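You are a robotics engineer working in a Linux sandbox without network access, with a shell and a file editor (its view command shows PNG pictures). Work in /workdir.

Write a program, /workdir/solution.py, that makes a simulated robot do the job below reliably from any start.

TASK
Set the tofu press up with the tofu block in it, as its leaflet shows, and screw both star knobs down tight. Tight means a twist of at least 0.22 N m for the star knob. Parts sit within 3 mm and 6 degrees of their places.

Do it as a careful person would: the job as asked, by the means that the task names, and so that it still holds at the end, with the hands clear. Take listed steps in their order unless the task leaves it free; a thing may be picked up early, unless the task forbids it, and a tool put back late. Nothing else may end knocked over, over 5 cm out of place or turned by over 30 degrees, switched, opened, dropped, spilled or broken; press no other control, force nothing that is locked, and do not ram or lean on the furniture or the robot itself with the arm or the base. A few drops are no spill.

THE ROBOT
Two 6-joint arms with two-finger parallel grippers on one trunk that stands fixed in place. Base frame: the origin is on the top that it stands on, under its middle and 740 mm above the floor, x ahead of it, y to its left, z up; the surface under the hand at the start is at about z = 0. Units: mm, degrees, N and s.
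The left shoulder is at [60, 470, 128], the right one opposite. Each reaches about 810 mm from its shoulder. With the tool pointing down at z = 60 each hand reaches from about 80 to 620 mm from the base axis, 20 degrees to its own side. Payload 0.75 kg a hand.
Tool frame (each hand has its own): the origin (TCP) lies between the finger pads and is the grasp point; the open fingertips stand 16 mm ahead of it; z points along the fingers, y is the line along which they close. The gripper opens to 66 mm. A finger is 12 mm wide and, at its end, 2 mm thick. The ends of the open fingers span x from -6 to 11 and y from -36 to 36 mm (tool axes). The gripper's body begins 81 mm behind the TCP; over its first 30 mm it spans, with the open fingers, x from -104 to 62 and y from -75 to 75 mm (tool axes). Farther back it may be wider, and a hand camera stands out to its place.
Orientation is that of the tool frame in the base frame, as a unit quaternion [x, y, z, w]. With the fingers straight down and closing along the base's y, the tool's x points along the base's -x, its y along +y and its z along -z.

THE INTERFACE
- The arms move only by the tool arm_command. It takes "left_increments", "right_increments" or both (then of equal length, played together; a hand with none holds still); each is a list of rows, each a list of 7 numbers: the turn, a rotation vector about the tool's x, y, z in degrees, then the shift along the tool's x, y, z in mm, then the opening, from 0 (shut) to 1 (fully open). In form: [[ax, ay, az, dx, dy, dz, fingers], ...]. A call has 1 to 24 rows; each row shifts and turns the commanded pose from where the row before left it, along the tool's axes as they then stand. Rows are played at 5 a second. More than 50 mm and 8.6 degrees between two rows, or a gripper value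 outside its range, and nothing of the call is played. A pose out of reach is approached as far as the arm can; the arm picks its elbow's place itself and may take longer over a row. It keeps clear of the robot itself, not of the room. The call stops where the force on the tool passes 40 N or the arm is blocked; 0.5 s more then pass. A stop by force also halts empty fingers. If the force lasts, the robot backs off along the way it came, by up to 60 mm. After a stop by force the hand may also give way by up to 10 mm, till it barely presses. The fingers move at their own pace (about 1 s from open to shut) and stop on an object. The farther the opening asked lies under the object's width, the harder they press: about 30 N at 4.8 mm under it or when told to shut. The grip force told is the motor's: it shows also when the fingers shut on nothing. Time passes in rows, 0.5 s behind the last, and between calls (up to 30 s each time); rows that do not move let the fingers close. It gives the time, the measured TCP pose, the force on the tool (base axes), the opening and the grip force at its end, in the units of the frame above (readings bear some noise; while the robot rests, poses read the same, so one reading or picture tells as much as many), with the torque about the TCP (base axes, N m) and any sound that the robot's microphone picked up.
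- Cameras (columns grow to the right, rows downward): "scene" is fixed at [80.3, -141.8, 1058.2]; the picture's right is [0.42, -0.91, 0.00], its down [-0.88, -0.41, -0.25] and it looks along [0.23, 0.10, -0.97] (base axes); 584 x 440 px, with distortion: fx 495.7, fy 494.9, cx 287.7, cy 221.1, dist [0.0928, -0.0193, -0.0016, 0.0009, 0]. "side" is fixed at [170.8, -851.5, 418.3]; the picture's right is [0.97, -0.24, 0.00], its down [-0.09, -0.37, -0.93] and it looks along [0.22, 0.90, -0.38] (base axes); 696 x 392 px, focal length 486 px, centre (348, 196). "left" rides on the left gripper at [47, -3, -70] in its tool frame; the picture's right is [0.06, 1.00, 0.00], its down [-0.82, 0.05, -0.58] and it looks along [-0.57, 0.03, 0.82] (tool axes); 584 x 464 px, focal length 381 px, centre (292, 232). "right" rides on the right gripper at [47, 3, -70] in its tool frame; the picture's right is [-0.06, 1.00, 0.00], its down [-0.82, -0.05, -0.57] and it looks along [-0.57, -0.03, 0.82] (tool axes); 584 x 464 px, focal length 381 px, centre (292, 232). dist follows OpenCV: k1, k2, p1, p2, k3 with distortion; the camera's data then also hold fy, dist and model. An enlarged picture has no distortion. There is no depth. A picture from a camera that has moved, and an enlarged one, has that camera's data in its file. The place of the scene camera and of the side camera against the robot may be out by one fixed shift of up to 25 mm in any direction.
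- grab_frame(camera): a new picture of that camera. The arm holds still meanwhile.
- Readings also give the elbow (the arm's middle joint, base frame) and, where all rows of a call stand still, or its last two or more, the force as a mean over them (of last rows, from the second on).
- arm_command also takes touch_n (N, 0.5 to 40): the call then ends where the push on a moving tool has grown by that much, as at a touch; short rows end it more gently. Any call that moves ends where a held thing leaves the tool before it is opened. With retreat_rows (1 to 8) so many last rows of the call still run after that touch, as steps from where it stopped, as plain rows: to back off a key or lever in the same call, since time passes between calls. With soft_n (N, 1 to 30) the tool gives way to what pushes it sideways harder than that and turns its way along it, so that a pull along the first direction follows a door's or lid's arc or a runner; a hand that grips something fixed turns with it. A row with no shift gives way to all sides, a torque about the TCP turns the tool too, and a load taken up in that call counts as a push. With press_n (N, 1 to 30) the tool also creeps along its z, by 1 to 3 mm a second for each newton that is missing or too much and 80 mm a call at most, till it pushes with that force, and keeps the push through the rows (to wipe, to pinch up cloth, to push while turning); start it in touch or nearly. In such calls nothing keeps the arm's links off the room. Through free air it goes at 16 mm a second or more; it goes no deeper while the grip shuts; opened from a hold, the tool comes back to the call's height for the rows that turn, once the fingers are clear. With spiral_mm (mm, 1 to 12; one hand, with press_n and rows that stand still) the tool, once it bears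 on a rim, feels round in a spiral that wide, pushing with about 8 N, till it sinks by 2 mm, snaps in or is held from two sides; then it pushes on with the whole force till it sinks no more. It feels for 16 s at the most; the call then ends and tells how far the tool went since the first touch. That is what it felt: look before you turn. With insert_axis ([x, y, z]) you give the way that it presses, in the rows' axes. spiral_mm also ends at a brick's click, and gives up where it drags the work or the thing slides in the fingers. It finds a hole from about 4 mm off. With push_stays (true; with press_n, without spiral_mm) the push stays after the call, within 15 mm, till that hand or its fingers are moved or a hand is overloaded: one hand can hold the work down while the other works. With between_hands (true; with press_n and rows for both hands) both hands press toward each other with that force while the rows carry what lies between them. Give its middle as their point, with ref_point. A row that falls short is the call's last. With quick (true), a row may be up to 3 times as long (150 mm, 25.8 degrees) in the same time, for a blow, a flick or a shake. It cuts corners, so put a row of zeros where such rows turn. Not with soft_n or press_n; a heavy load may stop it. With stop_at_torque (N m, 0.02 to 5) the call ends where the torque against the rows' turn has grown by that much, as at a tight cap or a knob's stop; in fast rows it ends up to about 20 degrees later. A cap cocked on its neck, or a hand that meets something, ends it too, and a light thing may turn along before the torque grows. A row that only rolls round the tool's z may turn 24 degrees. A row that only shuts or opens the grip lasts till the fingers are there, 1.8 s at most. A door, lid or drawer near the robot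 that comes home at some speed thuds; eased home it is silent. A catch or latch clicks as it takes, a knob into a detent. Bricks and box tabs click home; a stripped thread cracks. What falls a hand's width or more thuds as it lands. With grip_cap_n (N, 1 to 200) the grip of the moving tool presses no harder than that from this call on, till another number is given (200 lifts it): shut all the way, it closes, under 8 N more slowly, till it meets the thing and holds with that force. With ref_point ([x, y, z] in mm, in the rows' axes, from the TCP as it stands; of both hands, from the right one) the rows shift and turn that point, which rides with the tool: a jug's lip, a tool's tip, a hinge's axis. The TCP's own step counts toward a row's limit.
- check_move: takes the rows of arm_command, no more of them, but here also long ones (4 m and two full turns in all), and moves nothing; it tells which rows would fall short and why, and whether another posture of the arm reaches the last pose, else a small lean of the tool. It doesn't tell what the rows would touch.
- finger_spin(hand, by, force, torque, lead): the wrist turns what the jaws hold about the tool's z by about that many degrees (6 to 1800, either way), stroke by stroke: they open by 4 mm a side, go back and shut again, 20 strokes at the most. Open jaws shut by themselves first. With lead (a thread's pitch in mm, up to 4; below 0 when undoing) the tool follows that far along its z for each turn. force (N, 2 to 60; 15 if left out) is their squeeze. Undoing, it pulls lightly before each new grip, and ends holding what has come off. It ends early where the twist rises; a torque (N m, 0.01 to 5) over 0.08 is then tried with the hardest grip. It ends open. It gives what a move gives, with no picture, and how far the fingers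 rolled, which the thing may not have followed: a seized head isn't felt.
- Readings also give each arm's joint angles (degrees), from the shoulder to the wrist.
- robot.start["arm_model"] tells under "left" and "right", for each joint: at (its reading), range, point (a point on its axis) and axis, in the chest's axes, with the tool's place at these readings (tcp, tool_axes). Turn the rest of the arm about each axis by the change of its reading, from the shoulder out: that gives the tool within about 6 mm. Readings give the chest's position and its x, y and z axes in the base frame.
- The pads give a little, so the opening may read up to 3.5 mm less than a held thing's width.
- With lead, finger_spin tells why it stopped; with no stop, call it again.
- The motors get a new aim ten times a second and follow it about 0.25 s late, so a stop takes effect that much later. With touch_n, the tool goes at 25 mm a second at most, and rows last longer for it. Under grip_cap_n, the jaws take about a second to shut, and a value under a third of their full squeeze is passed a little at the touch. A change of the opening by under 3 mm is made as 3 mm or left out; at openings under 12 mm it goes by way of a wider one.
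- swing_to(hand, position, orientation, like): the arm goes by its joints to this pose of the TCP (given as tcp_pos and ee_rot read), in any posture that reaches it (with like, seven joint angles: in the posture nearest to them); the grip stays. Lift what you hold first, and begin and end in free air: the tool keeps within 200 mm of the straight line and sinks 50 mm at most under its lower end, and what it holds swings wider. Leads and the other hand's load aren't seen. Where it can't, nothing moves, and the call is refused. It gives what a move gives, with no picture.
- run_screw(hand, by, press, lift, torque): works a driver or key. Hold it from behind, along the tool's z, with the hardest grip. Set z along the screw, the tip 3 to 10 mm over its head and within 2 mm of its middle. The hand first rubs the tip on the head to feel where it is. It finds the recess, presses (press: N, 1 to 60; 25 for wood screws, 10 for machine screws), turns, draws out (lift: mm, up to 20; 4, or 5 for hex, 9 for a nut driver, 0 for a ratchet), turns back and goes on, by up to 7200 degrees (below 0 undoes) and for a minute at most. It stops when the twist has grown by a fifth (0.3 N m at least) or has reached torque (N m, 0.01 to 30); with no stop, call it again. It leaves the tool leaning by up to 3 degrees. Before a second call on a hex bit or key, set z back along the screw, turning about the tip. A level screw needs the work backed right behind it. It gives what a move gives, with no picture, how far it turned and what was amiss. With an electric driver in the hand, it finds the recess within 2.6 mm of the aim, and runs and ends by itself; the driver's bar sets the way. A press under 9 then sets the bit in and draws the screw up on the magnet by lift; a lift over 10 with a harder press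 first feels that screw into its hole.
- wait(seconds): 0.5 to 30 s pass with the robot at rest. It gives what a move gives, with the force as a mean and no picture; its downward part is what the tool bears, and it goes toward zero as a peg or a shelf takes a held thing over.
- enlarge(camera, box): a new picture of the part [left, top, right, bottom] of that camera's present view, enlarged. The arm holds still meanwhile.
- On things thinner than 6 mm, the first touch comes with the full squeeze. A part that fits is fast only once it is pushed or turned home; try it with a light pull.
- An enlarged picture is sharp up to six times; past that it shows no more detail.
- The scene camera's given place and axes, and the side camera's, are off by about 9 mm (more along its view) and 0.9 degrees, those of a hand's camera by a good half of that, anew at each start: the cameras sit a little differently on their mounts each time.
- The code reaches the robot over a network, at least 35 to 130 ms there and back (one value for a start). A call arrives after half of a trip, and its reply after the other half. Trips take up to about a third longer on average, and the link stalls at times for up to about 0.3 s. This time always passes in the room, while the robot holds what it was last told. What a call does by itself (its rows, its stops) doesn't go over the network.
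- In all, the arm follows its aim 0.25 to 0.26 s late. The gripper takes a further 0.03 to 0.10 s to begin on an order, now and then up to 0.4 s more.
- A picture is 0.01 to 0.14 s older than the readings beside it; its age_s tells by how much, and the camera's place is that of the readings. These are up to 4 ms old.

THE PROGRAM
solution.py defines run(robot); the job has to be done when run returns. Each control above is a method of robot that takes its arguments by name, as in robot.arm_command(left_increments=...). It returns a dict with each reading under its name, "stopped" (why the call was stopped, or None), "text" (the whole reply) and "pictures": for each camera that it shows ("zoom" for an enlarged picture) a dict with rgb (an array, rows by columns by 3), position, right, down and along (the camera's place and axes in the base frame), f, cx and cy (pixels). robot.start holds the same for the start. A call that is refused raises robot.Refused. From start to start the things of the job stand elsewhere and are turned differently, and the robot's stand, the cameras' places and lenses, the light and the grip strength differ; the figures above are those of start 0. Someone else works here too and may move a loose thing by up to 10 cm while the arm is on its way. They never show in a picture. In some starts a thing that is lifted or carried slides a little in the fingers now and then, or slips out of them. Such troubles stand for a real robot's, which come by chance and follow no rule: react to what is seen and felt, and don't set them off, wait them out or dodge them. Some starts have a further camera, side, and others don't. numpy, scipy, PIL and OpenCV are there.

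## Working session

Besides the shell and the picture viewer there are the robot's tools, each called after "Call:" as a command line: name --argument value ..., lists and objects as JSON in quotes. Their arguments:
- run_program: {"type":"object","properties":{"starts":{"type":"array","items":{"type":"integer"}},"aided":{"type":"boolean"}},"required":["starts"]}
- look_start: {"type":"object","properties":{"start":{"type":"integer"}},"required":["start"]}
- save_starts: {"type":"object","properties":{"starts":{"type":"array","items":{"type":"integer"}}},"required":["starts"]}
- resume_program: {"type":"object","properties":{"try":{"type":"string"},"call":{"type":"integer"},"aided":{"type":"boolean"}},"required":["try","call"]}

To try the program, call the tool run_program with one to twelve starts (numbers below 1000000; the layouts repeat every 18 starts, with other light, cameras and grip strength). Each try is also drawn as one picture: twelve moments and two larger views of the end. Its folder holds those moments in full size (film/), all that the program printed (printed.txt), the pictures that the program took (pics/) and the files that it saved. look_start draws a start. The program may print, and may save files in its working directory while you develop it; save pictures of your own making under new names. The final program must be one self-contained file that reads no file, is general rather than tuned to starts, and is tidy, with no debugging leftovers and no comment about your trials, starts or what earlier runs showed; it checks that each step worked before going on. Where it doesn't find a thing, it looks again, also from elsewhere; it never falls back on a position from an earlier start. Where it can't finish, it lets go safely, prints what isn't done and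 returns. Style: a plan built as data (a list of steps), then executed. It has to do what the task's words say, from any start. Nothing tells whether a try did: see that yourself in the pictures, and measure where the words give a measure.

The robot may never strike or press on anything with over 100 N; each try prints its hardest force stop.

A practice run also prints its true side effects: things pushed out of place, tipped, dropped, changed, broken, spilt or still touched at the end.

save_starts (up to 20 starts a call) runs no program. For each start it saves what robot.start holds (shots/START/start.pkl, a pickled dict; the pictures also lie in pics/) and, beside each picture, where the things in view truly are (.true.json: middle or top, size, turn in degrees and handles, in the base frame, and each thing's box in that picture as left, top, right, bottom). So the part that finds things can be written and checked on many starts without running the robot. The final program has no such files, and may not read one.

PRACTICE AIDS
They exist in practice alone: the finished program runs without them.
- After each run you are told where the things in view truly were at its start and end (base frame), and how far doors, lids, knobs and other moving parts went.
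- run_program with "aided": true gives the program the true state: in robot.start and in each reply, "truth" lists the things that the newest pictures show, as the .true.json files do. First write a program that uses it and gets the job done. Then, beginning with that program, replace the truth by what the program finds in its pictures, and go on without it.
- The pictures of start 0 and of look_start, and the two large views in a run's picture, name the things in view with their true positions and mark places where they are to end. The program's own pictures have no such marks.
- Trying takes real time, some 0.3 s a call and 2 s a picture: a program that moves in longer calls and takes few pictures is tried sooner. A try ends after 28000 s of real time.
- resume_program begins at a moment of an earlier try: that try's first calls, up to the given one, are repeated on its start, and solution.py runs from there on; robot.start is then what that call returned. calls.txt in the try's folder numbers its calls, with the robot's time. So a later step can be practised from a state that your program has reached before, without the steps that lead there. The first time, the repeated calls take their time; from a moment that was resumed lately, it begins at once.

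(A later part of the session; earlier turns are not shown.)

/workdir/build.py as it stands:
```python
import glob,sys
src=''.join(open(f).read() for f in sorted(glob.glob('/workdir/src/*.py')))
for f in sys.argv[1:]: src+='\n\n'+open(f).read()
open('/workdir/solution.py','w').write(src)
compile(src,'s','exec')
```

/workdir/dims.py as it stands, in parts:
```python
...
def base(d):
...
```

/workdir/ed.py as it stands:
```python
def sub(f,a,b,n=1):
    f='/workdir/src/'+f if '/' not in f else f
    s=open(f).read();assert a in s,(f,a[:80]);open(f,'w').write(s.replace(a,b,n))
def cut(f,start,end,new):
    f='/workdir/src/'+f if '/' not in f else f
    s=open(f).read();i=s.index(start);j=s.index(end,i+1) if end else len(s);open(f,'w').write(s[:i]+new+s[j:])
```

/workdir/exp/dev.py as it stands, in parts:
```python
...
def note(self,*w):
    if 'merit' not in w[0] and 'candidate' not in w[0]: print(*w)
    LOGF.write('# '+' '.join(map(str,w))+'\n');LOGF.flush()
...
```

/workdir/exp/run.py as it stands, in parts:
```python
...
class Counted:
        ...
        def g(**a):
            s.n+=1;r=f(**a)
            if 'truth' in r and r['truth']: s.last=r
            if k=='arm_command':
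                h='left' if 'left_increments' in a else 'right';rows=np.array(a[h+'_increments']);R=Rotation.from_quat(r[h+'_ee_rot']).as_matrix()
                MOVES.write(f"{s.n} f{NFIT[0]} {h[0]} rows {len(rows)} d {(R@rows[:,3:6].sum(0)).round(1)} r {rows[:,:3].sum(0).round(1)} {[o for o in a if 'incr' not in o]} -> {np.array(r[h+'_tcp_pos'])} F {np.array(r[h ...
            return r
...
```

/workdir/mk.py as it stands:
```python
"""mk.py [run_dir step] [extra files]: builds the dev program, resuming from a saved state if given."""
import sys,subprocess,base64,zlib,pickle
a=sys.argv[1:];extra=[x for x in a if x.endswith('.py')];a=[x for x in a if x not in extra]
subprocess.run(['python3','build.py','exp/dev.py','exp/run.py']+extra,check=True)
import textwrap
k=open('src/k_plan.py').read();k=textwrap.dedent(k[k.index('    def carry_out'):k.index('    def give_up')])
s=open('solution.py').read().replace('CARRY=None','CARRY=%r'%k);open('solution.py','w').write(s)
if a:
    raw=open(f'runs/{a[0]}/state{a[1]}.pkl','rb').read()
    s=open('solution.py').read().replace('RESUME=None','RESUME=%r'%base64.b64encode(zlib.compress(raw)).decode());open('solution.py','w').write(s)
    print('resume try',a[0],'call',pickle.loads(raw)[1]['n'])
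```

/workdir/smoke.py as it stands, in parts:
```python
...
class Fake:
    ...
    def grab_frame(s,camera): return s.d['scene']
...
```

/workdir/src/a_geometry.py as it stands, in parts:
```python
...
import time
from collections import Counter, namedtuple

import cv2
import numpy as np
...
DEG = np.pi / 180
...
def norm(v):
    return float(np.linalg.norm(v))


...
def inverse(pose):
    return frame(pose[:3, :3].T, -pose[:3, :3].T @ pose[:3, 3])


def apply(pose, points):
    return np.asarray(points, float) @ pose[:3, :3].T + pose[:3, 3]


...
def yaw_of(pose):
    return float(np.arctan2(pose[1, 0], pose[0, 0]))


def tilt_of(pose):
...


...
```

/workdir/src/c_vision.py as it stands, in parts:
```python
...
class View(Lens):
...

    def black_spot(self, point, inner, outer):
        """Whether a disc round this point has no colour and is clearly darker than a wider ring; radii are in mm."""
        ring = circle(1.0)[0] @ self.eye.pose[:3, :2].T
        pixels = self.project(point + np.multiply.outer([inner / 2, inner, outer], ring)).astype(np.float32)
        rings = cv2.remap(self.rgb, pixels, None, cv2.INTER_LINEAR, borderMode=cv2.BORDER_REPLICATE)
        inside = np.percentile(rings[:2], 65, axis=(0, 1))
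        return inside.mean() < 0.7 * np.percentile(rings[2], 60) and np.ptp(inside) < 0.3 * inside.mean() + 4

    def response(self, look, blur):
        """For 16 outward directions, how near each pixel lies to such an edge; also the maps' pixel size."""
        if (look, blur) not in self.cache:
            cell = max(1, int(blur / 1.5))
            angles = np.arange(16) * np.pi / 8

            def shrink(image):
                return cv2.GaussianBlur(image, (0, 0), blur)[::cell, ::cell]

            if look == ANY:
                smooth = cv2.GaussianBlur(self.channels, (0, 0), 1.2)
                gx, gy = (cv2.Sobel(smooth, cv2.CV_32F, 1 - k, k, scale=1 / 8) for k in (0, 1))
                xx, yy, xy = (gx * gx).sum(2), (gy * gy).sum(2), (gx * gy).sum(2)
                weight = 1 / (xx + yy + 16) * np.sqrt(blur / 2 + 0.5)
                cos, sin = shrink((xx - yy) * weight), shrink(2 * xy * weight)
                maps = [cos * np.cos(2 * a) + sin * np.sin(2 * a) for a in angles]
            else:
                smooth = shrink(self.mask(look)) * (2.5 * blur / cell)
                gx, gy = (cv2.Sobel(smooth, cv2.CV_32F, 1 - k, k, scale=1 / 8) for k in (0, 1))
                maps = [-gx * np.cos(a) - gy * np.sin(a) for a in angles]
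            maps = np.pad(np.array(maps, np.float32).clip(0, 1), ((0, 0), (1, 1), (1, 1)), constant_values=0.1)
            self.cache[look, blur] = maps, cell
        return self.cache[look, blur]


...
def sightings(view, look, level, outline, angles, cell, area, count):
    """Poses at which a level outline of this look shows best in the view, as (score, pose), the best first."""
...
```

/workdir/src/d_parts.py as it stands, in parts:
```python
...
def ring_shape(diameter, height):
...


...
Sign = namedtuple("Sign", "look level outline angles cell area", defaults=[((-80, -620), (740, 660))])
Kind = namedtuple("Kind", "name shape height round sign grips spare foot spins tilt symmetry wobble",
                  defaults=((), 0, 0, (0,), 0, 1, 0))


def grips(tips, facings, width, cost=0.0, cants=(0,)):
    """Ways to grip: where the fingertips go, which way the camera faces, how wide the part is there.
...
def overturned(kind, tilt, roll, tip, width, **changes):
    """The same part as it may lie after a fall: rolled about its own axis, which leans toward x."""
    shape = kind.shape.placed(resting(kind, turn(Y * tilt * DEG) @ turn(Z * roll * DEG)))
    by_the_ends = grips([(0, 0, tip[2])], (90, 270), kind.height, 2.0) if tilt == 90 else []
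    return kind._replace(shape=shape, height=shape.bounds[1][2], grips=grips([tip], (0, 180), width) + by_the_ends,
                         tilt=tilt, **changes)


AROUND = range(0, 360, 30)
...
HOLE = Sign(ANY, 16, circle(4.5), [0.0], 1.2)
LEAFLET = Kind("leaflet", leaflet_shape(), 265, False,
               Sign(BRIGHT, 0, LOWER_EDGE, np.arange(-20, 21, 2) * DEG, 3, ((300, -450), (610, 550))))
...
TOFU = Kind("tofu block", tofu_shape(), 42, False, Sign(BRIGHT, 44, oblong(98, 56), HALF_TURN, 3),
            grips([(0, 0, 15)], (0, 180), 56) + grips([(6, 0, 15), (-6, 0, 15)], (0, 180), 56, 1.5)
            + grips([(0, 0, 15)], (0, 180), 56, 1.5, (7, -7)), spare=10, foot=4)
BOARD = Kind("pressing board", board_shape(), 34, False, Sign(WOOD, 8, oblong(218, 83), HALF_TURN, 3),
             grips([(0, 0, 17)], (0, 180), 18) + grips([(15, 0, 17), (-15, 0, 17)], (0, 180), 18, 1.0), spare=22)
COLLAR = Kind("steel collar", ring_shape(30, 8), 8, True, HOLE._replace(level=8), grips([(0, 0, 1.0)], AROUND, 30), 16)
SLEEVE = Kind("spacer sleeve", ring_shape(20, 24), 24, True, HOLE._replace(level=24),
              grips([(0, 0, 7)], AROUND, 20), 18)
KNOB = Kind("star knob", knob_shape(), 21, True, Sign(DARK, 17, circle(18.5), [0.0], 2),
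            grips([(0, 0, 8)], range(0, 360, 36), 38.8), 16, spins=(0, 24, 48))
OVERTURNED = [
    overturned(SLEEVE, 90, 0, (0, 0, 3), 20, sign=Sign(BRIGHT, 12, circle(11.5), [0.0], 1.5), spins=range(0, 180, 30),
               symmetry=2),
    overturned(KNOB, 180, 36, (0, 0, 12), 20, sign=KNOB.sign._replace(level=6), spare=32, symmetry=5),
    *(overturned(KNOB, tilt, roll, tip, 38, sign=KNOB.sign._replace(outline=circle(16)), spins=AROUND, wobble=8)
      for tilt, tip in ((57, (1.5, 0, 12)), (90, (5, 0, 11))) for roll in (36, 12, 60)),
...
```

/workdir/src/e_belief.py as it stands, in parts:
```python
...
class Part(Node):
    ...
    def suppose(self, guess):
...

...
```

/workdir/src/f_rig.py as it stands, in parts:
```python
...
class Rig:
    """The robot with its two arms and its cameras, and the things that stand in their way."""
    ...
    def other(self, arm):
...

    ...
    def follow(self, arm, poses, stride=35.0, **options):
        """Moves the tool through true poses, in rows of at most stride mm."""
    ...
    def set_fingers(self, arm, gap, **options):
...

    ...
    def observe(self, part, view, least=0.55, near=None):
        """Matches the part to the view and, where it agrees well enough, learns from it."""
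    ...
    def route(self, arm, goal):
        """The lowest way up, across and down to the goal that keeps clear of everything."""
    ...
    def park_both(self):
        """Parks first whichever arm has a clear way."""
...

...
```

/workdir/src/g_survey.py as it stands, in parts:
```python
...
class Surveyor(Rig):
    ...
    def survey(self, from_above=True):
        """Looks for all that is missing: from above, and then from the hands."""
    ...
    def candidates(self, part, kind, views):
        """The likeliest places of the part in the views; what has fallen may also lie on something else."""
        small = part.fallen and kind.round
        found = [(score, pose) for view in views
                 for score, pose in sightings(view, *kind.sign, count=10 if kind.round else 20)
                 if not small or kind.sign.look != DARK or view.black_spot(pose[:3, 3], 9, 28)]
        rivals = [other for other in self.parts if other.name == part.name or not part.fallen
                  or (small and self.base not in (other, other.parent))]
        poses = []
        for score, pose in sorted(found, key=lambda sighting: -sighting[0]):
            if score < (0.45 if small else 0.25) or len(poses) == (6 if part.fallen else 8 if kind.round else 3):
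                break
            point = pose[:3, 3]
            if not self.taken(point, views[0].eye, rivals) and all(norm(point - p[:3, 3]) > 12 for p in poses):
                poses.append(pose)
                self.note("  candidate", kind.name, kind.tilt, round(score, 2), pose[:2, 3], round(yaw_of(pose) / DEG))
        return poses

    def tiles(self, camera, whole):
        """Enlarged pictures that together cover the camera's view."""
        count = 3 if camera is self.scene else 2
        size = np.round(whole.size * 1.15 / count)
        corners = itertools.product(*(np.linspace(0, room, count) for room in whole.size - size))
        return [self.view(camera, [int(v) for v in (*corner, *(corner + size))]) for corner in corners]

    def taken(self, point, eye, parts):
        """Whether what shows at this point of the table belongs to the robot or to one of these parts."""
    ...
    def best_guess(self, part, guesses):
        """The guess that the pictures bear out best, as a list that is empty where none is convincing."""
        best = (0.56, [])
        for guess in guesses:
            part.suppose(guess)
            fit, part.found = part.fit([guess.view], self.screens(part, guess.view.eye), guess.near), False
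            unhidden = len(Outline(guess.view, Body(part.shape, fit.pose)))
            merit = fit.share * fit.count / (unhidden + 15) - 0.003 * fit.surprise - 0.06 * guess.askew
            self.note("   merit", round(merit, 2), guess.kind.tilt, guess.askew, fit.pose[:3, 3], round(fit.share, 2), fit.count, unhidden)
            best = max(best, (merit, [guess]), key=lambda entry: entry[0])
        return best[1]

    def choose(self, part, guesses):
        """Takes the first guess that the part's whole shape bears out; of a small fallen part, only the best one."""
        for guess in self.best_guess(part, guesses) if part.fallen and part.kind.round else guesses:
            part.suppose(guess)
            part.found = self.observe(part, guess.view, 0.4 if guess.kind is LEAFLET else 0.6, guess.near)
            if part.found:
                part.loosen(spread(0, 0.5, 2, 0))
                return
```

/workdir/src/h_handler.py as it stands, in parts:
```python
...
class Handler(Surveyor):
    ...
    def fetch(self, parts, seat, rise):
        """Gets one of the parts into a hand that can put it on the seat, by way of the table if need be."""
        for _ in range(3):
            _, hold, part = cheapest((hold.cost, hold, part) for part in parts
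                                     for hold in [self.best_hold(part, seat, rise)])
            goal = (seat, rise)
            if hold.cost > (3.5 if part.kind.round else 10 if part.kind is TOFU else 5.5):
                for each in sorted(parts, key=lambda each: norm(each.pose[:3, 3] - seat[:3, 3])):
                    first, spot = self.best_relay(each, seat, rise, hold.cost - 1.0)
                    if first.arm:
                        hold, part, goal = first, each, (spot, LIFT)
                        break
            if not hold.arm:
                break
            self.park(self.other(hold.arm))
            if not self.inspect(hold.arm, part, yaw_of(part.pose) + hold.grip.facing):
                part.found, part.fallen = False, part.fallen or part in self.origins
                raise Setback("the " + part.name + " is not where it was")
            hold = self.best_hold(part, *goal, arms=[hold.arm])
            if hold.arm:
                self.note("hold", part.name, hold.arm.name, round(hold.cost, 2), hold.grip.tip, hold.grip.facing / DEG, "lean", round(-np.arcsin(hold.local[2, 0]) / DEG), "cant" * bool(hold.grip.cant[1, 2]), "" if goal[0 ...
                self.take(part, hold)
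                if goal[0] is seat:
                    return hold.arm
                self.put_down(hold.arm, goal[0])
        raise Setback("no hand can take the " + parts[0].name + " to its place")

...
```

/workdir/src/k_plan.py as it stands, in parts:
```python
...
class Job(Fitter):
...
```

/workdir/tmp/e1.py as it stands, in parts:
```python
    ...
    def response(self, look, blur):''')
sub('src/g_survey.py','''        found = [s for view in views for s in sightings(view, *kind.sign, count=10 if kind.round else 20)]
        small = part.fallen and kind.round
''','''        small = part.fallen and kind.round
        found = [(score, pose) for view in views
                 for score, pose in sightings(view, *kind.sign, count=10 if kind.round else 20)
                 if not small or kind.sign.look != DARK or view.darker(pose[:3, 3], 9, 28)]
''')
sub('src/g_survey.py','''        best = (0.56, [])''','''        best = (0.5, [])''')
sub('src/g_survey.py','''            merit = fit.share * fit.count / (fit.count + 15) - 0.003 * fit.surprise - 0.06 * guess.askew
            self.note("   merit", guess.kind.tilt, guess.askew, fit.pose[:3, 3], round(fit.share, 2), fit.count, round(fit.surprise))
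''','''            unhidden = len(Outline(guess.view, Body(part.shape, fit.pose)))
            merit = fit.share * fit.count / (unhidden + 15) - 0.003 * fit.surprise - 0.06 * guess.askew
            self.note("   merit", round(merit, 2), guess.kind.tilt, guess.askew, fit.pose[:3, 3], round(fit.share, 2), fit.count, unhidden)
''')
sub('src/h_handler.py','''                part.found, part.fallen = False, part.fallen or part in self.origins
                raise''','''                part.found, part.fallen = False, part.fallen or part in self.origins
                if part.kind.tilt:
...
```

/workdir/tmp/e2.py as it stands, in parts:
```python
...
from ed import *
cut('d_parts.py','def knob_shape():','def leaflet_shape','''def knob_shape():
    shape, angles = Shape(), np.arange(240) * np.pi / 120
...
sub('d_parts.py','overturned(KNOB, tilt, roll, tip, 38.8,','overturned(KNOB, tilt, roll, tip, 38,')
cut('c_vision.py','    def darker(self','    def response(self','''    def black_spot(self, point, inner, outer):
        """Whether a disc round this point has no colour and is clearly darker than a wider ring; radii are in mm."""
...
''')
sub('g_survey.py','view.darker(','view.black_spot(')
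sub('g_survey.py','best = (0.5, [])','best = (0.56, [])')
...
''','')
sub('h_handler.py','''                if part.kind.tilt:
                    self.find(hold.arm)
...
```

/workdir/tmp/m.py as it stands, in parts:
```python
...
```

Call:
run_program --starts '[8,11,12,13]' --aided true

```text
start 8: the program ran to its end; ended at 1114 s after 841 calls; force stops 0; side effects: none; picture: runs/085_start8/film.png
truly, at the start (base frame, mm): press base middle [335.0, 62.0, 66.0], turned -86.0 degrees; drip pan middle [376.0, 301.0, 11.0], turned -54.0 degrees; draining grid middle [154.0, 258.0, 19.0], turned -3.0 degrees; tofu block middle [392.0, 486.0, 25.0], turned -91.0 degrees; pressing board middle [508.0, -257.0, 17.0], turned 179.0 degrees; steel collar middle [205.0, 135.0, 4.0], turned 21.0 degrees; spacer sleeve middle [276.0, -262.0, 12.0], turned -111.0 degrees; steel collar middle [185.0, 67.0, 4.0], turned 135.0 degrees; spacer sleeve middle [301.0, -164.0, 12.0], turned 85.0 degrees; star knob middle [182.0, -150.0, 11.0], turned -116.0 degrees; star knob middle [361.0, -134.0, 11.0], turned 137.0 degrees; tofu press leaflet middle [621.0, 33.0, 133.0], turned -87.0 degrees
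truly, at the end (base frame, mm): press base middle [335.0, 62.0, 66.0], turned -86.0 degrees; drip pan middle [376.0, 301.0, 11.0], turned -54.0 degrees; draining grid middle [154.0, 258.0, 19.0], turned -3.0 degrees; tofu block middle [392.0, 486.0, 25.0], turned -91.0 degrees; pressing board middle [508.0, -257.0, 17.0], turned 179.0 degrees; steel collar middle [205.0, 135.0, 4.0], turned 21.0 degrees; spacer sleeve middle [129.0, 32.0, 12.0], turned 33.0 degrees; steel collar middle [185.0, 67.0, 4.0], turned 135.0 degrees; spacer sleeve middle [287.0, -195.0, 12.0], turned 83.0 degrees; star knob middle [144.0, 112.0, 11.0], turned 20.0 degrees; star knob middle [381.0, -164.0, 11.0], turned 69.0 degrees; salt pot middle [307.0, -740.0, 21.0], turned -90.0 degrees; juice glass middle [397.0, -740.0, 43.0], turned -90.0 degrees; pepper shaker middle [237.0, -840.0, 31.0], turned -90.0 degrees

start 11: the program ran to its end; ended at 975 s after 715 calls; force stops 0; side effects: none; picture: runs/085_start11/film.png
truly, at the start (base frame, mm): press base middle [254.0, 87.0, 66.0], turned 98.0 degrees; drip pan middle [440.0, 309.0, 11.0], turned 91.0 degrees; draining grid middle [237.0, 286.0, 19.0], turned 180.0 degrees; tofu block middle [320.0, 487.0, 25.0], turned -102.0 degrees; pressing board middle [435.0, -205.0, 17.0], turned -94.0 degrees; steel collar middle [121.0, -14.0, 4.0], turned -79.0 degrees; spacer sleeve middle [423.0, 170.0, 12.0], turned -65.0 degrees; steel collar middle [239.0, -76.0, 4.0], turned 72.0 degrees; spacer sleeve middle [255.0, -203.0, 12.0], turned 39.0 degrees; star knob middle [325.0, -291.0, 11.0], turned 112.0 degrees; star knob middle [425.0, 45.0, 11.0], turned 177.0 degrees; tofu press leaflet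 middle [624.0, 93.0, 133.0], turned -92.0 degrees; tofu dish middle [320.0, 487.0, 5.0], turned -102.0 degrees
truly, at the end (base frame, mm): press base middle [254.0, 87.0, 66.0], turned 98.0 degrees; drip pan middle [440.0, 309.0, 11.0], turned 91.0 degrees; draining grid middle [237.0, 286.0, 19.0], turned 180.0 degrees; tofu block middle [320.0, 487.0, 25.0], turned -102.0 degrees; pressing board middle [435.0, -205.0, 17.0], turned -94.0 degrees; steel collar middle [121.0, -14.0, 4.0], turned -79.0 degrees; spacer sleeve middle [423.0, 170.0, 12.0], turned -65.0 degrees; steel collar middle [239.0, -76.0, 4.0], turned 72.0 degrees; spacer sleeve middle [255.0, -203.0, 12.0], turned 39.0 degrees; star knob middle [137.0, -123.0, 11.0], turned 52.0 degrees; star knob middle [236.0, -141.0, 11.0], turned 78.0 degrees; tofu dish middle [320.0, 487.0, 5.0], turned -102.0 degrees

start 12: the program ran to its end; ended at 1174 s after 811 calls; force stops 0; side effects: none; picture: runs/085_start12/film.png
truly, at the start (base frame, mm): press base middle [373.0, -27.0, 66.0], turned 179.0 degrees; drip pan middle [408.0, 230.0, 11.0], turned -15.0 degrees; draining grid middle [163.0, 209.0, 19.0], turned -108.0 degrees; tofu block middle [248.0, 422.0, 25.0], turned -90.0 degrees; pressing board middle [258.0, -328.0, 17.0], turned 55.0 degrees; steel collar middle [423.0, -317.0, 4.0], turned 90.0 degrees; spacer sleeve middle [180.0, 64.0, 12.0], turned 35.0 degrees; steel collar middle [430.0, -173.0, 4.0], turned 19.0 degrees; spacer sleeve middle [230.0, -3.0, 12.0], turned -105.0 degrees; star knob middle [164.0, -16.0, 11.0], turned 110.0 degrees; star knob middle [214.0, -110.0, 11.0], turned -126.0 degrees; tofu press leaflet middle [622.0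, 105.0, 133.0], turned -87.0 degrees; tofu dish middle [248.0, 422.0, 5.0], turned -90.0 degrees
truly, at the end (base frame, mm): press base middle [373.0, -27.0, 66.0], turned 179.0 degrees; drip pan middle [408.0, 230.0, 11.0], turned -15.0 degrees; draining grid middle [163.0, 209.0, 19.0], turned -108.0 degrees; tofu block middle [248.0, 422.0, 25.0], turned -90.0 degrees; pressing board middle [258.0, -328.0, 17.0], turned 55.0 degrees; steel collar middle [423.0, -317.0, 4.0], turned 90.0 degrees; spacer sleeve middle [180.0, 64.0, 12.0], turned 35.0 degrees; steel collar middle [430.0, -173.0, 4.0], turned 19.0 degrees; spacer sleeve middle [230.0, -3.0, 12.0], turned -105.0 degrees; star knob middle [262.0, 143.0, 11.0], turned -117.0 degrees; star knob middle [196.0, -130.0, 11.0], turned -59.0 degrees; tofu dish middle [248.0, 422.0, 5.0], turned -90.0 degrees

start 13: the program ran to its end; ended at 1047 s after 725 calls; force stops 0; side effects: none; picture: runs/085_start13/film.png
truly, at the start (base frame, mm): press base middle [286.0, 25.0, 66.0], turned -7.0 degrees; drip pan middle [382.0, 229.0, 11.0], turned -120.0 degrees; draining grid middle [229.0, 364.0, 19.0], turned 81.0 degrees; tofu block middle [379.0, 446.0, 25.0], turned -80.0 degrees; pressing board middle [525.0, -348.0, 17.0], turned 168.0 degrees; steel collar middle [327.0, -389.0, 4.0], turned 176.0 degrees; spacer sleeve middle [209.0, -262.0, 12.0], turned 149.0 degrees; steel collar middle [122.0, -252.0, 4.0], turned 111.0 degrees; spacer sleeve middle [185.0, -176.0, 12.0], turned 20.0 degrees; star knob middle [283.0, -156.0, 11.0], turned -25.0 degrees; star knob middle [376.0, -225.0, 11.0], turned -12.0 degrees; tofu press leaflet middle [600.0, 92.0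, 133.0], turned -91.0 degrees
truly, at the end (base frame, mm): press base middle [286.0, 25.0, 66.0], turned -7.0 degrees; drip pan middle [382.0, 229.0, 11.0], turned -120.0 degrees; draining grid middle [229.0, 364.0, 19.0], turned 81.0 degrees; tofu block middle [379.0, 446.0, 25.0], turned -80.0 degrees; pressing board middle [525.0, -348.0, 17.0], turned 168.0 degrees; steel collar middle [327.0, -389.0, 4.0], turned 176.0 degrees; spacer sleeve middle [209.0, -262.0, 12.0], turned 149.0 degrees; steel collar middle [122.0, -252.0, 4.0], turned 111.0 degrees; spacer sleeve middle [185.0, -176.0, 12.0], turned 20.0 degrees; star knob middle [262.0, -145.0, 11.0], turned -114.0 degrees; star knob middle [343.0, -232.0, 11.0], turned 94.0 degrees; tofu dish middle [379.0, 446.0, 5.0], turned -80.0 degrees
```

```bash
cd /workdir && python3 tmp/m.py 085_start8 085_start11 085_start12 085_start13 | cut -c1-175
```

```text
start8  after drop star knob found True tilt 180 true 180 off [-2.  2.  1.] at [ 149. -149.   10.] call 195 cpu 66 462
     0.76 180F [149, -149, -1] 0.91 n106/106 | 0.76 180F [149, -149, -1] 0.87 n106/106 | 0.41 57F [401, 418, 0] 0.57 n51/51
start8   examined star knob found True tilt 180 true 180 off [-2.  0.  1.] at [ 149. -147.   10.] call 253 cpu 137 468
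     0.68 180F [149, -146, 1] 0.72 n307/307 | 0.67 180F [149, -146, 1] 0.71 n307/307 | 0.31 57F [114, 232, 2] 0.45 n105/128
start8   examined star knob found True tilt 90 true 90 off [-3. -1.  1.] at [128. 113.  17.] call 350 cpu 262 459
     0.81 90F [127, 113, -4] 0.89 n194/194 | 0.80 90F [130, 119, -1] 0.87 n232/232 | 0.43 57F [257, 148, -3] 0.51 n150/151
start8   examined star knob found True tilt 0 true 0 off [-3.  1.  0.] at [147. 111.  11.] call 487 cpu 434 471
     0.81 0F [147, 110, 1] 0.87 n231/231 | 0.79 0F [147, 110, 1] 0.87 n231/231 | 0.44 57F [275, 179, -2] 0.48 n153/153
start8  after drop star knob found True tilt 0 true 0 off [-2.  4.  1.] at [ 383. -168.   10.] call 587 cpu 482 468
     0.78 0F [383, -168, 0] 0.94 n70/70 | 0.76 0F [383, -168, 0] 0.93 n70/70 | 0.33 57F [434, 429, 0] 0.47 n64/74
start8   examined star knob found True tilt 0 true 0 off [-1.  3.  1.] at [ 382. -167.   10.] call 639 cpu 549 414
     0.81 0F [382, -168, -1] 0.86 n261/261 | 0.80 0F [382, -168, -1] 0.86 n262/262 | 0.37 57F [383, -66, 2] 0.52 n124/150
start8  after drop spacer sleeve found True tilt 0 true 0 off [-1.  3. -0.] at [ 288. -198.   12.] call 697 cpu 553 24
     0.72 0F [288, -198, 0] 0.84 n89/89 | 0.31 90F [291, -202, 0] 0.4 n58/58 | 0.31 90F [-62, -268, 0] 0.42 n60/60
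start8   examined spacer sleeve found True tilt 0 true 0 off [-1.  3. -0.] at [ 288. -198.   12.] call 714 cpu 558 42
     0.85 0F [288, -198, 1] 0.9 n268/268 | 0.60 0T [247, -212, 89] 0.81 n124/124 | 0.60 0T [247, -212, 89] 0.81 n124/124
start8  after drop spacer sleeve found True tilt 90 true 90 off [-1.  4.  0.] at [ 345. -240.   10.] call 773 cpu 564 33
     0.68 90F [344, -240, 0] 0.89 n57/57 | 0.68 90F [344, -240, 0] 0.86 n57/57 | 0.33 90F [-63, -291, 0] 0.43 n60/60
start8   examined spacer sleeve found True tilt 90 true 90 off [-0.  4.  0.] at [ 344. -240.   10.] call 787 cpu 567 15
     0.85 90F [344, -240, 0] 0.92 n189/189 | 0.83 90F [344, -240, 0] 0.92 n189/189 | 0.16 0F [512, -194, 0] 0.17 n157/157
start8   examined spacer sleeve found True tilt 0 true 0 off [-2.  0. -0.] at [131.  32.  12.] call 840 cpu 617 30
     0.83 0F [131, 31, 1] 0.88 n260/260 | 0.41 0T [228, 75, 17] 0.67 n108/108 | 0.41 0T [228, 75, 17] 0.67 n108/108
start11  after drop star knob found True tilt 180 true 180 off [-2.  4.  1.] at [507.  11.  10.] call 159 cpu 58 459
     0.67 180F [507, 11, 0] 0.78 n87/87 | 0.64 180F [507, 11, 0] 0.77 n87/87 | 0.43 57F [308, 419, 0] 0.6 n42/42
start11   examined star knob found True tilt 180 true 180 off [-0.  3.  1.] at [505.  12.  10.] call 193 cpu 103 237
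     0.64 180F [506, 12, -1] 0.68 n317/317 | 0.63 180F [505, 12, -1] 0.67 n312/312 | 0.14 90F [490, 29, 5] 0.18 n306/306
start11   examined star knob found True tilt 57 true 53 off [-1.  1. -3.] at [ 87. 122.  17.] call 274 cpu 200 618
     0.85 57F [89, 122, -2] 0.93 n162/162 | 0.84 57F [89, 122, -2] 0.94 n161/161 | 0.34 57F [311, -262, 4] 0.43 n106/106
start11   examined star knob found True tilt 0 true 0 off [-2.  2.  0.] at [ 238. -143.   11.] call 372 cpu 289 468
     0.75 0F [238, -144, 0] 0.81 n244/244 | 0.75 0F [238, -144, 0] 0.81 n243/243 | 0.44 57F [320, -21, -2] 0.59 n110/119
start11  after drop star knob found True tilt 180 true 180 off [-2.  3.  1.] at [ 327. -224.   10.] call 470 cpu 340 459
     0.82 180F [327, -224, 1] 0.97 n88/88 | 0.82 180F [327, -224, 1] 0.97 n88/88 | 0.49 90F [287, -598, 0] 0.91 n33/45
start11   examined star knob found True tilt 180 true 180 off [-1.  3.  1.] at [ 326. -224.   10.] call 500 cpu 378 228
     0.67 180F [327, -223, 0] 0.71 n312/312 | 0.67 180F [327, -223, 0] 0.71 n312/312 | 0.26 57F [514, -131, -1] 0.35 n100/100
start11   examined star knob found True tilt 90 true 90 off [-3.  4.  4.] at [ 166. -117.   14.] call 589 cpu 489 477
     0.68 90F [167, -124, -4] 0.76 n262/262 | 0.68 90F [167, -124, -4] 0.76 n262/262 | 0.36 180T [234, -114, 73] 0.54 n193/193
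start11   examined star knob found True tilt 0 true 0 off [-3.  1.  0.] at [ 140. -124.   11.] call 714 cpu 621 477
     0.76 0F [141, -124, 0] 0.81 n236/236 | 0.75 0F [141, -124, 0] 0.81 n237/237 | 0.33 90F [411, 206, 0] 0.4 n73/73
start12  after drop star knob found True tilt 57 true 57 off [-1. -2. -4.] at [155. -15.  18.] call 157 cpu 68 468
     0.74 57F [156, -16, -1] 0.91 n66/66 | 0.72 57F [156, -16, -1] 0.91 n65/65 | 0.48 90F [-45, 617, 0] 0.66 n41/41
start12   examined star knob found True tilt 57 true 57 off [-1. -0. -2.] at [155. -17.  16.] call 199 cpu 131 312
     0.85 57F [156, -19, -2] 0.91 n233/233 | 0.84 57F [156, -19, -2] 0.91 n233/233 | 0.23 57F [334, 162, 1] 0.32 n91/91
start12   examined star knob found True tilt 0 true 0 off [-3. -1.  1.] at [265. 144.  10.] call 295 cpu 257 513
     0.78 0F [265, 144, -1] 0.83 n245/245 | 0.77 0F [265, 144, -1] 0.83 n245/245 | 0.43 57F [455, 47, -1] 0.57 n97/107
start12  after drop star knob found True tilt 180 true 180 off [-2. -2.  1.] at [ 263. -114.   10.] call 402 cpu 319 468
     0.67 180F [263, -114, -1] 0.81 n85/87 | 0.66 180F [263, -114, -1] 0.79 n86/87 | 0.46 90F [-44, 611, 0] 0.65 n40/40
start12   examined star knob found True tilt 180 true 180 off [-2. -2.  1.] at [ 263. -114.   10.] call 461 cpu 408 495
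     0.59 180F [263, -114, 0] 0.65 n310/310 | 0.59 180F [263, -114, 0] 0.62 n310/310 | 0.39 180T [261, -153, 84] 0.59 n115/115
start12  Setback no hand can take the star knob to its place 0
start12   examined star knob found True tilt 180 true 180 off [-2. -4.  1.] at [111.  91.  10.] call 678 cpu 603 843
     0.61 180F [111, 90, -2] 0.66 n243/243 | 0.61 180F [111, 90, -2] 0.66 n243/243 | 0.35 57F [297, -189, 2] 0.46 n84/84
start12   examined star knob found True tilt 57 true 56 off [-3. -4. -4.] at [ 254. -137.   18.] call 775 cpu 726 495
     0.77 57F [256, -136, 1] 0.82 n233/233 | 0.76 57F [256, -136, 1] 0.83 n233/233 | 0.36 90F [383, 176, 1] 0.43 n81/81
start13  after drop star knob found True tilt 0 true 180 off [-6. -4.  1.] at [ 239. -219.   10.] call 160 cpu 62 462
     0.64 180F [236, -223, 0] 0.77 n82/82 | 0.64 0F [239, -219, -1] 0.81 n54/54 | 0.43 90F [386, 392, 0] 0.59 n46/46
start13   examined star knob found True tilt 180 true 180 off [-3. -1.  1.] at [ 236. -222.   10.] call 219 cpu 140 486
     0.72 180F [236, -222, 0] 0.76 n316/316 | 0.71 180F [236, -222, 0] 0.75 n316/316 | 0.50 180T [263, -110, 38] 0.67 n138/138
start13   examined star knob found True tilt 57 true 58 off [-3. -2. -5.] at [ 228. -133.   19.] call 313 cpu 272 495
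     0.89 57F [230, -132, 3] 0.98 n177/177 | 0.88 57F [230, -132, 3] 0.98 n177/177 | 0.42 57F [219, -34, -1] 0.49 n137/138
start13   examined star knob found True tilt 0 true 0 off [-1. -1.  1.] at [ 263. -144.   10.] call 406 cpu 379 495
     0.86 0F [263, -144, 0] 0.92 n226/226 | 0.86 0F [263, -144, -1] 0.92 n244/244 | 0.38 57F [288, -46, 0] 0.45 n133/133
start13  after drop star knob found True tilt 180 true 180 off [-3. -2.  1.] at [ 305. -235.   10.] call 504 cpu 433 459
     0.67 180F [305, -236, -1] 0.8 n83/83 | 0.64 180F [305, -236, -1] 0.77 n83/83 | 0.43 57F [388, 168, 0] 0.64 n45/46
start13   examined star knob found True tilt 180 true 180 off [-3. -3.  1.] at [ 305. -234.   10.] call 560 cpu 509 696
     0.67 180F [306, -234, 0] 0.7 n314/314 | 0.66 180F [306, -234, 0] 0.7 n314/314 | 0.40 180T [334, -113, 35] 0.63 n126/140
start13   examined star knob found True tilt 90 true 90 off [-4. -4. -1.] at [ 380. -263.   19.] call 627 cpu 588 300
     0.89 90F [379, -264, 1] 0.98 n161/161 | 0.87 90F [384, -260, 5] 0.99 n166/166 | 0.29 90F [515, -114, -1] 0.39 n88/97
start13   examined star knob found True tilt 0 true 0 off [-3. -3.  1.] at [ 346. -229.   10.] call 724 cpu 682 474
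     0.84 0F [346, -229, 0] 0.89 n236/236 | 0.82 0F [346, -229, 0] 0.89 n236/236 | 0.27 57F [385, -59, 0] 0.35 n110/116
```

```bash
cd /workdir && grep -E "^# (@|hold|  grip)" runs/085_start12/fits.txt | sed -n '8,26p' | cut -c1-150; grep "candidate star knob 0" runs/085_start13/fits.txt | sed -n '1,60p' | cut -c15-70 | paste - - -
```

```text
# @ after drop star knob found True tilt 180 true 180 off [-2. -2.  1.] at [ 263. -114.   10.] call 402 cpu 319
# @  examined star knob found True tilt 180 true 180 off [-2. -2.  1.] at [ 263. -114.   10.] call 461 cpu 408
# hold star knob right 0.87 [ 0.  0. 12.] 180.0 lean 6  ('relay', array([110.,  90.]))
#   grip star knob 17.7 200 [ 2.57 -0.38 28.82] [ 0.7 -0.4  4.9]
# hold star knob left 1.23 [ 0.  0. 12.] 0.0 lean 12  ('relay', array([110.,  60.]))
#   grip star knob 17.4 200 [ 3.61 -0.16 29.12] [-0.5  1.2  2.9]
# hold star knob left 1.21 [ 0.  0. 12.] 0.0 lean 12  ('relay', array([110.,  90.]))
#   grip star knob 17.7 200 [ 4.46  0.9  29.55] [ 0.5 -0.7  5.1]
# @ Setback no hand can take the star knob to its place
# @  examined star knob found True tilt 180 true 180 off [-2. -4.  1.] at [111.  91.  10.] call 678 cpu 603
# hold star knob left 4.54 [ 0.  0. 12.] 0.0 lean -30  
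#   grip star knob 18.9 200 [-6.78  0.38 25.62] [ 2.6 -3.2  5.2]
# @  examined star knob found True tilt 57 true 56 off [-3. -4. -4.] at [ 254. -137.   18.] call 775 cpu 726
# hold star knob right 2.55 [ 1.5  0.  12. ] 0.0 lean -6  
#   grip star knob 36.3 200 [-0.95 -1.24 27.76] [-0.2 -0.9  0.8]
star knob 0 0.95 [ 294.  -154.1] 0	star knob 0 0.94 [ 385.47 -222.  ] 0	star knob 0 0.65 [ 337.47 -382.  ] 0
star knob 0 0.62 [ 136.  -246.1] 0	star knob 0 0.62 [419.93 495.51] 0	star knob 0 0.61 [64.  -6.1] 0
star knob 0 0.6 [439.93 405.51] 0	star knob 0 0.57 [429.93 469.51] 0	star knob 0 0.94 [ 387.06 -222.  ] 0
star knob 0 0.65 [ 339.06 -382.  ] 0	star knob 0 0.62 [ 138.   -247.37] 0	star knob 0 0.61 [420.15 494.69] 0
star knob 0 0.61 [64.   -9.37] 0	star knob 0 0.59 [438.15 406.69] 0	star knob 0 0.57 [424.15 470.69] 0
star knob 0 0.55 [-62.   423.69] 0	star knob 0 0.97 [ 239.91 -220.  ] 0	star knob 0 0.58 [422.3  469.21] 0
star knob 0 0.53 [164.3  615.21] 0	star knob 0 0.52 [424.3  431.21] 0	star knob 0 0.49 [-66.  423.1] 0
star knob 0 0.96 [ 230.46 -230.9 ] 0	star knob 0 0.67 [358.02 -71.32] 0	star knob 0 0.61 [351.45 325.05] 0
star knob 0 0.58 [ 324.07 -272.93] 0	star knob 0 0.55 [279.45 -64.95] 0	star knob 0 0.55 [399.45 337.05] 0
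star knob 0 0.88 [ 221.13 -140.37] 0	star knob 0 0.61 [349.13 -62.37] 0	star knob 0 0.6 [283.13 -56.37] 0
star knob 0 0.59 [257.13 -54.37] 0	star knob 0 0.59 [397.02 343.32] 0	star knob 0 0.59 [301.13 -58.37] 0
star knob 0 0.85 [ 262.   -147.15] 0	star knob 0 0.73 [372.23 -66.4 ] 0	star knob 0 0.67 [ 266.23 -164.4 ] 0
star knob 0 0.64 [354.23 -66.4 ] 0	star knob 0 0.6 [400.08 339.39] 0	star knob 0 0.6 [292.08 -58.61] 0
star knob 0 0.97 [ 308.91 -230.  ] 0	star knob 0 0.56 [417.92 472.22] 0	star knob 0 0.53 [165.92 616.22] 0
star knob 0 0.51 [-64. 425.] 0	star knob 0 0.49 [421.92 450.22] 0	star knob 0 0.95 [ 297.91 -243.41] 0
star knob 0 0.73 [370.77 -71.93] 0	star knob 0 0.59 [ 378.63 -305.58] 0	star knob 0 0.58 [352.77 -69.93] 0
star knob 0 0.56 [ 257.91 -179.41] 0	star knob 0 0.85 [ 377.19 -271.61] 0	star knob 0 0.57 [ 367.19 -177.61] 0
star knob 0 0.91 [ 343.01 -232.08] 0	star knob 0 0.72 [372.96 -67.57] 0	star knob 0 0.66 [ 270.96 -167.57] 0
star knob 0 0.57 [ 435.01 -272.08] 0	star knob 0 0.54 [ 302.96 -129.57] 0	star knob 0 0.53 [ 347.01 -250.08] 0
```

```bash
cd /workdir && for r in 084_start7 084_start10 084_start13 085_start8; do grep -E "candidate spacer sleeve 90|^# @.*sleeve" runs/$r/fits.txt | sed -E 's/#   candidate spacer sleeve 90//; s/ +0$//; s/(@.{60}).*at/\1 at/' | cut -c1-85 | tr '\n' ' ' | sed 's/# @/\n   @/g; s/cpu [0-9]*//g' | cut -c1-330; echo; done
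```

```text
 0.91 [332.5  130.39]  0.57 [ 31.   617.44]  0.57 [112.   -57.11]  0.49 [ 55.   347.44]  0.47 [197.5  -54.11]  0.45 [ 47.5  605.44] 
   @ after drop spacer sleeve found True tilt 90 true 90 off [-3 at [331. 128.  10.] c 
   @  after turn spacer sleeve found True tilt 0 true 180 off [- at [ 398. -306.   12.  0.87 [ 373.11 -398.38]  0.58 [ 31.   619.04]  0.56 [110.5  -58.59]  0.49 [ 52.   347.54]  0.48 [ 70.   346.04]  0.47 [196.   -54.09] 
   @ after drop spacer sleeve found True tilt 90 true 90 off [-2 at [ 374. -397.   10. 
   @  after turn spacer sleeve found True tilt 0 true 0 off [-2. at [ 137. -124.   12. 

 0.91 [  67.  -237.6]  0.67 [-9.5  96.65]  0.62 [ 25.62 153.36]  0.47 [504.92 619.46] 
   @ after drop spacer sleeve found True tilt 90 true 90 off [-1 at [  68. -239.   10. 
   @  after turn spacer sleeve found True tilt 0 true 0 off [-2. at [ 413. -229.   12.  0.89 [ 162.07 -314.  ]  0.67 [-9.5  96.42]  0.61 [ 25.37 153.11]  0.47 [504.66 619.16]  0.45 [ -6.5  149.25] 
   @ after drop spacer sleeve found True tilt 90 true 90 off [-1 at [ 163. -313.   10. 
   @  after turn spacer sleeve found True tilt 0 true 0 off [-1. at [ 384. -167.   12. 


   @ after drop spacer sleeve found True tilt 0 true 0 off [-5.  at [ 146. -304.   12.  0.87 [ 266.5  -202.96]  0.54 [  76. -587.]  0.46 [-66.5  554.63]  0.46 [188.19 624.09] 
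   @ after drop spacer sleeve found True tilt 90 true 90 off [-4 at [ 268. -201.   10. 
   @ Setback no hand can take the spacer sleeve to its place 
   @  after turn spacer sleeve found True tilt 90 true 90 off [- at [199. -89.  10.] c 
   @  after turn spacer sleeve found True tilt 0 true 180 off [- at [ 197. -119.   12. 

 0.93 [ 291.26 -200.26]  0.49 [ -62.   -271.89] 
   @ after drop spacer sleeve found True tilt 0 true 0 off [-1.  at [ 288. -198.   12.  0.94 [ 295.32 -189.08]  0.53 [667.62 608.19]  0.5 [684.12 639.69]  0.48 [405.12 416.19] 
   @  examined spacer sleeve found True tilt 0 true 0 off [-1.   at [ 288. -198.   12.  0.88 [ 345.05 -237.83]  0.49 [ -62.   -271.82]  0.45 [ -62.   -289.82] 
   @ after drop spacer sleeve found True tilt 90 true 90 off [-1 at [ 345. -240.   10.  0.76 [ 348.02 -236.29] 
   @  examined spacer sleeve found True tilt 90 true 90 off [-0. at [ 344. -240.   10.  0.94 [133.88  17.96]  0.5 [ 533.77 -480.5 ]  0.46 [ 41.5 -83. ] 
   @  examined spacer sleeve found True tilt 0 true 0 off [-2.   at [131.  32.  12.] c 
```

```bash
cd /workdir && cat > tmp/e3.py <<'E'
import sys;sys.path.insert(0,'/workdir')
from ed import *
cut('c_vision.py','    def black_spot(self','    def response(self','')
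cut('g_survey.py','        small = part.fallen and kind.round\n','    def tiles(self','''        found = [s for view in views for s in sightings(view, *kind.sign, count=10 if kind.round else 20)]
        small = part.fallen and kind.round
        rivals = [other for other in self.parts if other.name == part.name or not part.fallen
                  or (small and self.base not in (other, other.parent))]
        poses, least = [], 0.45 if small else 0.25
        for score, pose in sorted(found, key=lambda sighting: -sighting[0]):
            if score < least or len(poses) == (6 if part.fallen else 8 if kind.round else 3):
                break
            point = pose[:3, 3]
            if not self.taken(point, views[0].eye, rivals) and all(norm(point - p[:3, 3]) > 12 for p in poses):
                poses.append(pose)
                least = max(least, 0.72 * score * small)
                self.note("  candidate", kind.name, kind.tilt, round(score, 2), pose[:2, 3], round(yaw_of(pose) / DEG))
        return poses

''')
sub('g_survey.py','best = (0.56, [])','best = (0.54, [])')
sub('g_survey.py','''        for guess in self.best_guess(part, guesses) if part.fallen and part.kind.round else guesses:
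            part.suppose(guess)
            part.found = self.observe(part, guess.view, 0.4 if guess.kind is LEAFLET else 0.6, guess.near)
''','''        least = 0.4 if part is self.leaflet else 0.6
        if part.fallen and part.kind.round:
            guesses, least = self.best_guess(part, guesses), 0.5
        for guess in guesses:
            part.suppose(guess)
            part.found = self.observe(part, guess.view, least, guess.near)
''')
sub('h_handler.py','''                if part.found:
                    return

    def stand_up''','''                if part.found:
                    return
        self.park_both()
        self.survey(from_above=False)

    def stand_up''')
sub('h_handler.py','if hold.cost > (3.5 if part.kind.round else 10 if part.kind is TOFU else 5.5):','if hold.cost > part.kind.awkward:')
sub('d_parts.py','''Kind = namedtuple("Kind", "name shape height round sign grips spare foot spins tilt symmetry wobble",
                  defaults=((), 0, 0, (0,), 0, 1, 0))
''','''

class Kind(NamedTuple):
    name: str
    shape: Shape
    height: float
    round: bool  # it may be set down turned any way
    sign: Sign  # what marks it out in a picture
    grips: tuple = ()
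    spare: float = 0  # how much wider than the part the fingers open
    awkward: float = 5.5  # the cost of a hold from which on it is worth setting the part down for a better one
    foot: float = 0  # how high over the table it lies at first
    spins: tuple = (0,)  # the turns, in degrees, that its sign cannot tell apart
    tilt: float = 0  # how many degrees it is from upright
    wobble: float = 0  # by how many degrees it may lean otherwise
    symmetry: int = 1  # in how many turns an overturned part looks the same
''')
sub('a_geometry.py','from collections import Counter, namedtuple\n','from collections import Counter, namedtuple\nfrom typing import NamedTuple\n')
sub('d_parts.py','spare=10, foot=4)','spare=10, awkward=10, foot=4)')
sub('d_parts.py','''COLLAR = Kind("steel collar", ring_shape(30, 8), 8, True, HOLE._replace(level=8), grips([(0, 0, 1.0)], AROUND, 30), 16)''',
'''COLLAR = Kind("steel collar", ring_shape(30, 8), 8, True, HOLE._replace(level=8),
              grips([(0, 0, 1.0)], AROUND, 30), spare=16, awkward=3.5)''')
sub('d_parts.py','AROUND, 20), 18)','AROUND, 20), spare=18, awkward=3.5)')
sub('d_parts.py','38.8), 16, spins=(0, 24, 48))','38.8), spare=16, awkward=3.5, spins=(0, 24, 48))')
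sub('d_parts.py','tilt=tilt, **changes)','awkward=12, tilt=tilt, **changes)')
E
python3 tmp/e3.py && python3 -c "from devlib import *; print(KNOB.awkward, OVERTURNED[1].awkward, COLLAR.spare)"; grep -H "LOST" runs/0[4-7]*/printed.txt | sed 's/runs.//; s/.printed.txt//' | cut -c1-110 | awk '{k=$1; sub(/^[0-9]+_/,"",k); k=k $3 $4; if(!(k in s)){s[k]=1; print}}'; ls -d runs/0[4-7]* | sed 's/.*start//' | sort -u | wc -l
```

```text
3.5 12 16
048_start42:  LOST drip pan [345.63 241.68  54.18] 0.0 stopped in row 6 (left hand): the held thing left the t
055_start57:  LOST steel collar [ 81.39  28.8  100.48] 0.0 stopped in row 5 (left hand): the held thing left t
055_start58:  LOST pressing board [ 467.25 -331.     61.88] 0.0 stopped in row 1 (right hand): the held thing 
059_start63:  LOST pressing board [ 350.07 -237.81  105.95] 0.0 stopped in row 4 (right hand): the held thing 
064_start80:  LOST tofu block [394.85 483.63 136.44] 18.7 stopped in row 6 (left hand): the held thing left th
064_start82:  LOST draining grid [ 45.88 223.5  176.29] 0.0 stopped in row 9 (left hand): the held thing left 
069_start83:  LOST steel collar [124.15 -13.24  42.62] 0.0 stopped in row 6 (left hand): the held thing left t
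069_start84:  LOST pressing board [ 256.11 -331.8   122.66] 0.0 stopped in row 5 (right hand): the held thing 
069_start87:  LOST drip pan [278.77 118.07  79.93] 0.0 stopped in row 14 (left hand): the held thing left the 
073_start101:  LOST draining grid [294.03 286.29  67.4 ] 0.0 stopped in row 6 (left hand): the held thing left
073_start101:  LOST tofu block [317.71 488.07  70.26] 37.3 stopped in row 6 (left hand): the held thing left t
075_start108:  LOST pressing board [ 441.12 -237.75  141.05] 0.0 stopped in row 6 (right hand): the held thing
077_start136:  LOST pressing board [ 394.15 -332.05   62.82] 0.0 stopped in row 6 (right hand): the held thing
117
```

```bash
cd /workdir && cat > exp/t_slip.py <<'E'
DROPPED=set();RND=[None]
plain_travel=Rig.travel
def lossy_travel(g,arm,goal,within=3.0):
    part=arm.held
    if part and part not in DROPPED and time.process_time()<900:
        if RND[0] is None: RND[0]=np.random.default_rng(int(abs(g.base.pose[0,3])*10))
        DROPPED.add(part)
        if RND[0].random()<0.7:
            poses=g.route(arm,goal);k=max(1,int(len(poses)*RND[0].random()**1.5))
            g.follow(arm,poses[:k],stride=22.0)
            g.note('@ DROP',part.name,part.pose[:3,3].round(),'in base',(inverse(g.base.pose)@part.pose)[:3,3].round(),'call',g.robot.n)
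            g.set_fingers(arm,arm.gap+12);g.set_fingers(arm,0)
    return plain_travel(g,arm,goal,within)
Rig.travel=lossy_travel
plain_recover=Job.recover
def told_recover(g):
    plain_recover(g)
    t=g.robot.grab_frame(camera='scene')['truth'];t=t['things'] if isinstance(t,dict) else t
    for p in g.inventory:
        if p.fallen and p not in g.seated:
            c=apply(p.pose,Z*p.kind.height/2)
            g.note('@  recovered',p.name,'found',p.found,'tilt',p.kind.tilt,round(tilt_of(p.pose)/DEG),c.round(),'true',[(x['centre'],x['tilt']) for x in t if x['name']==p.name])
Job.recover=told_recover
E
python3 mk.py exp/t_slip.py
```

```text
(no output)
```

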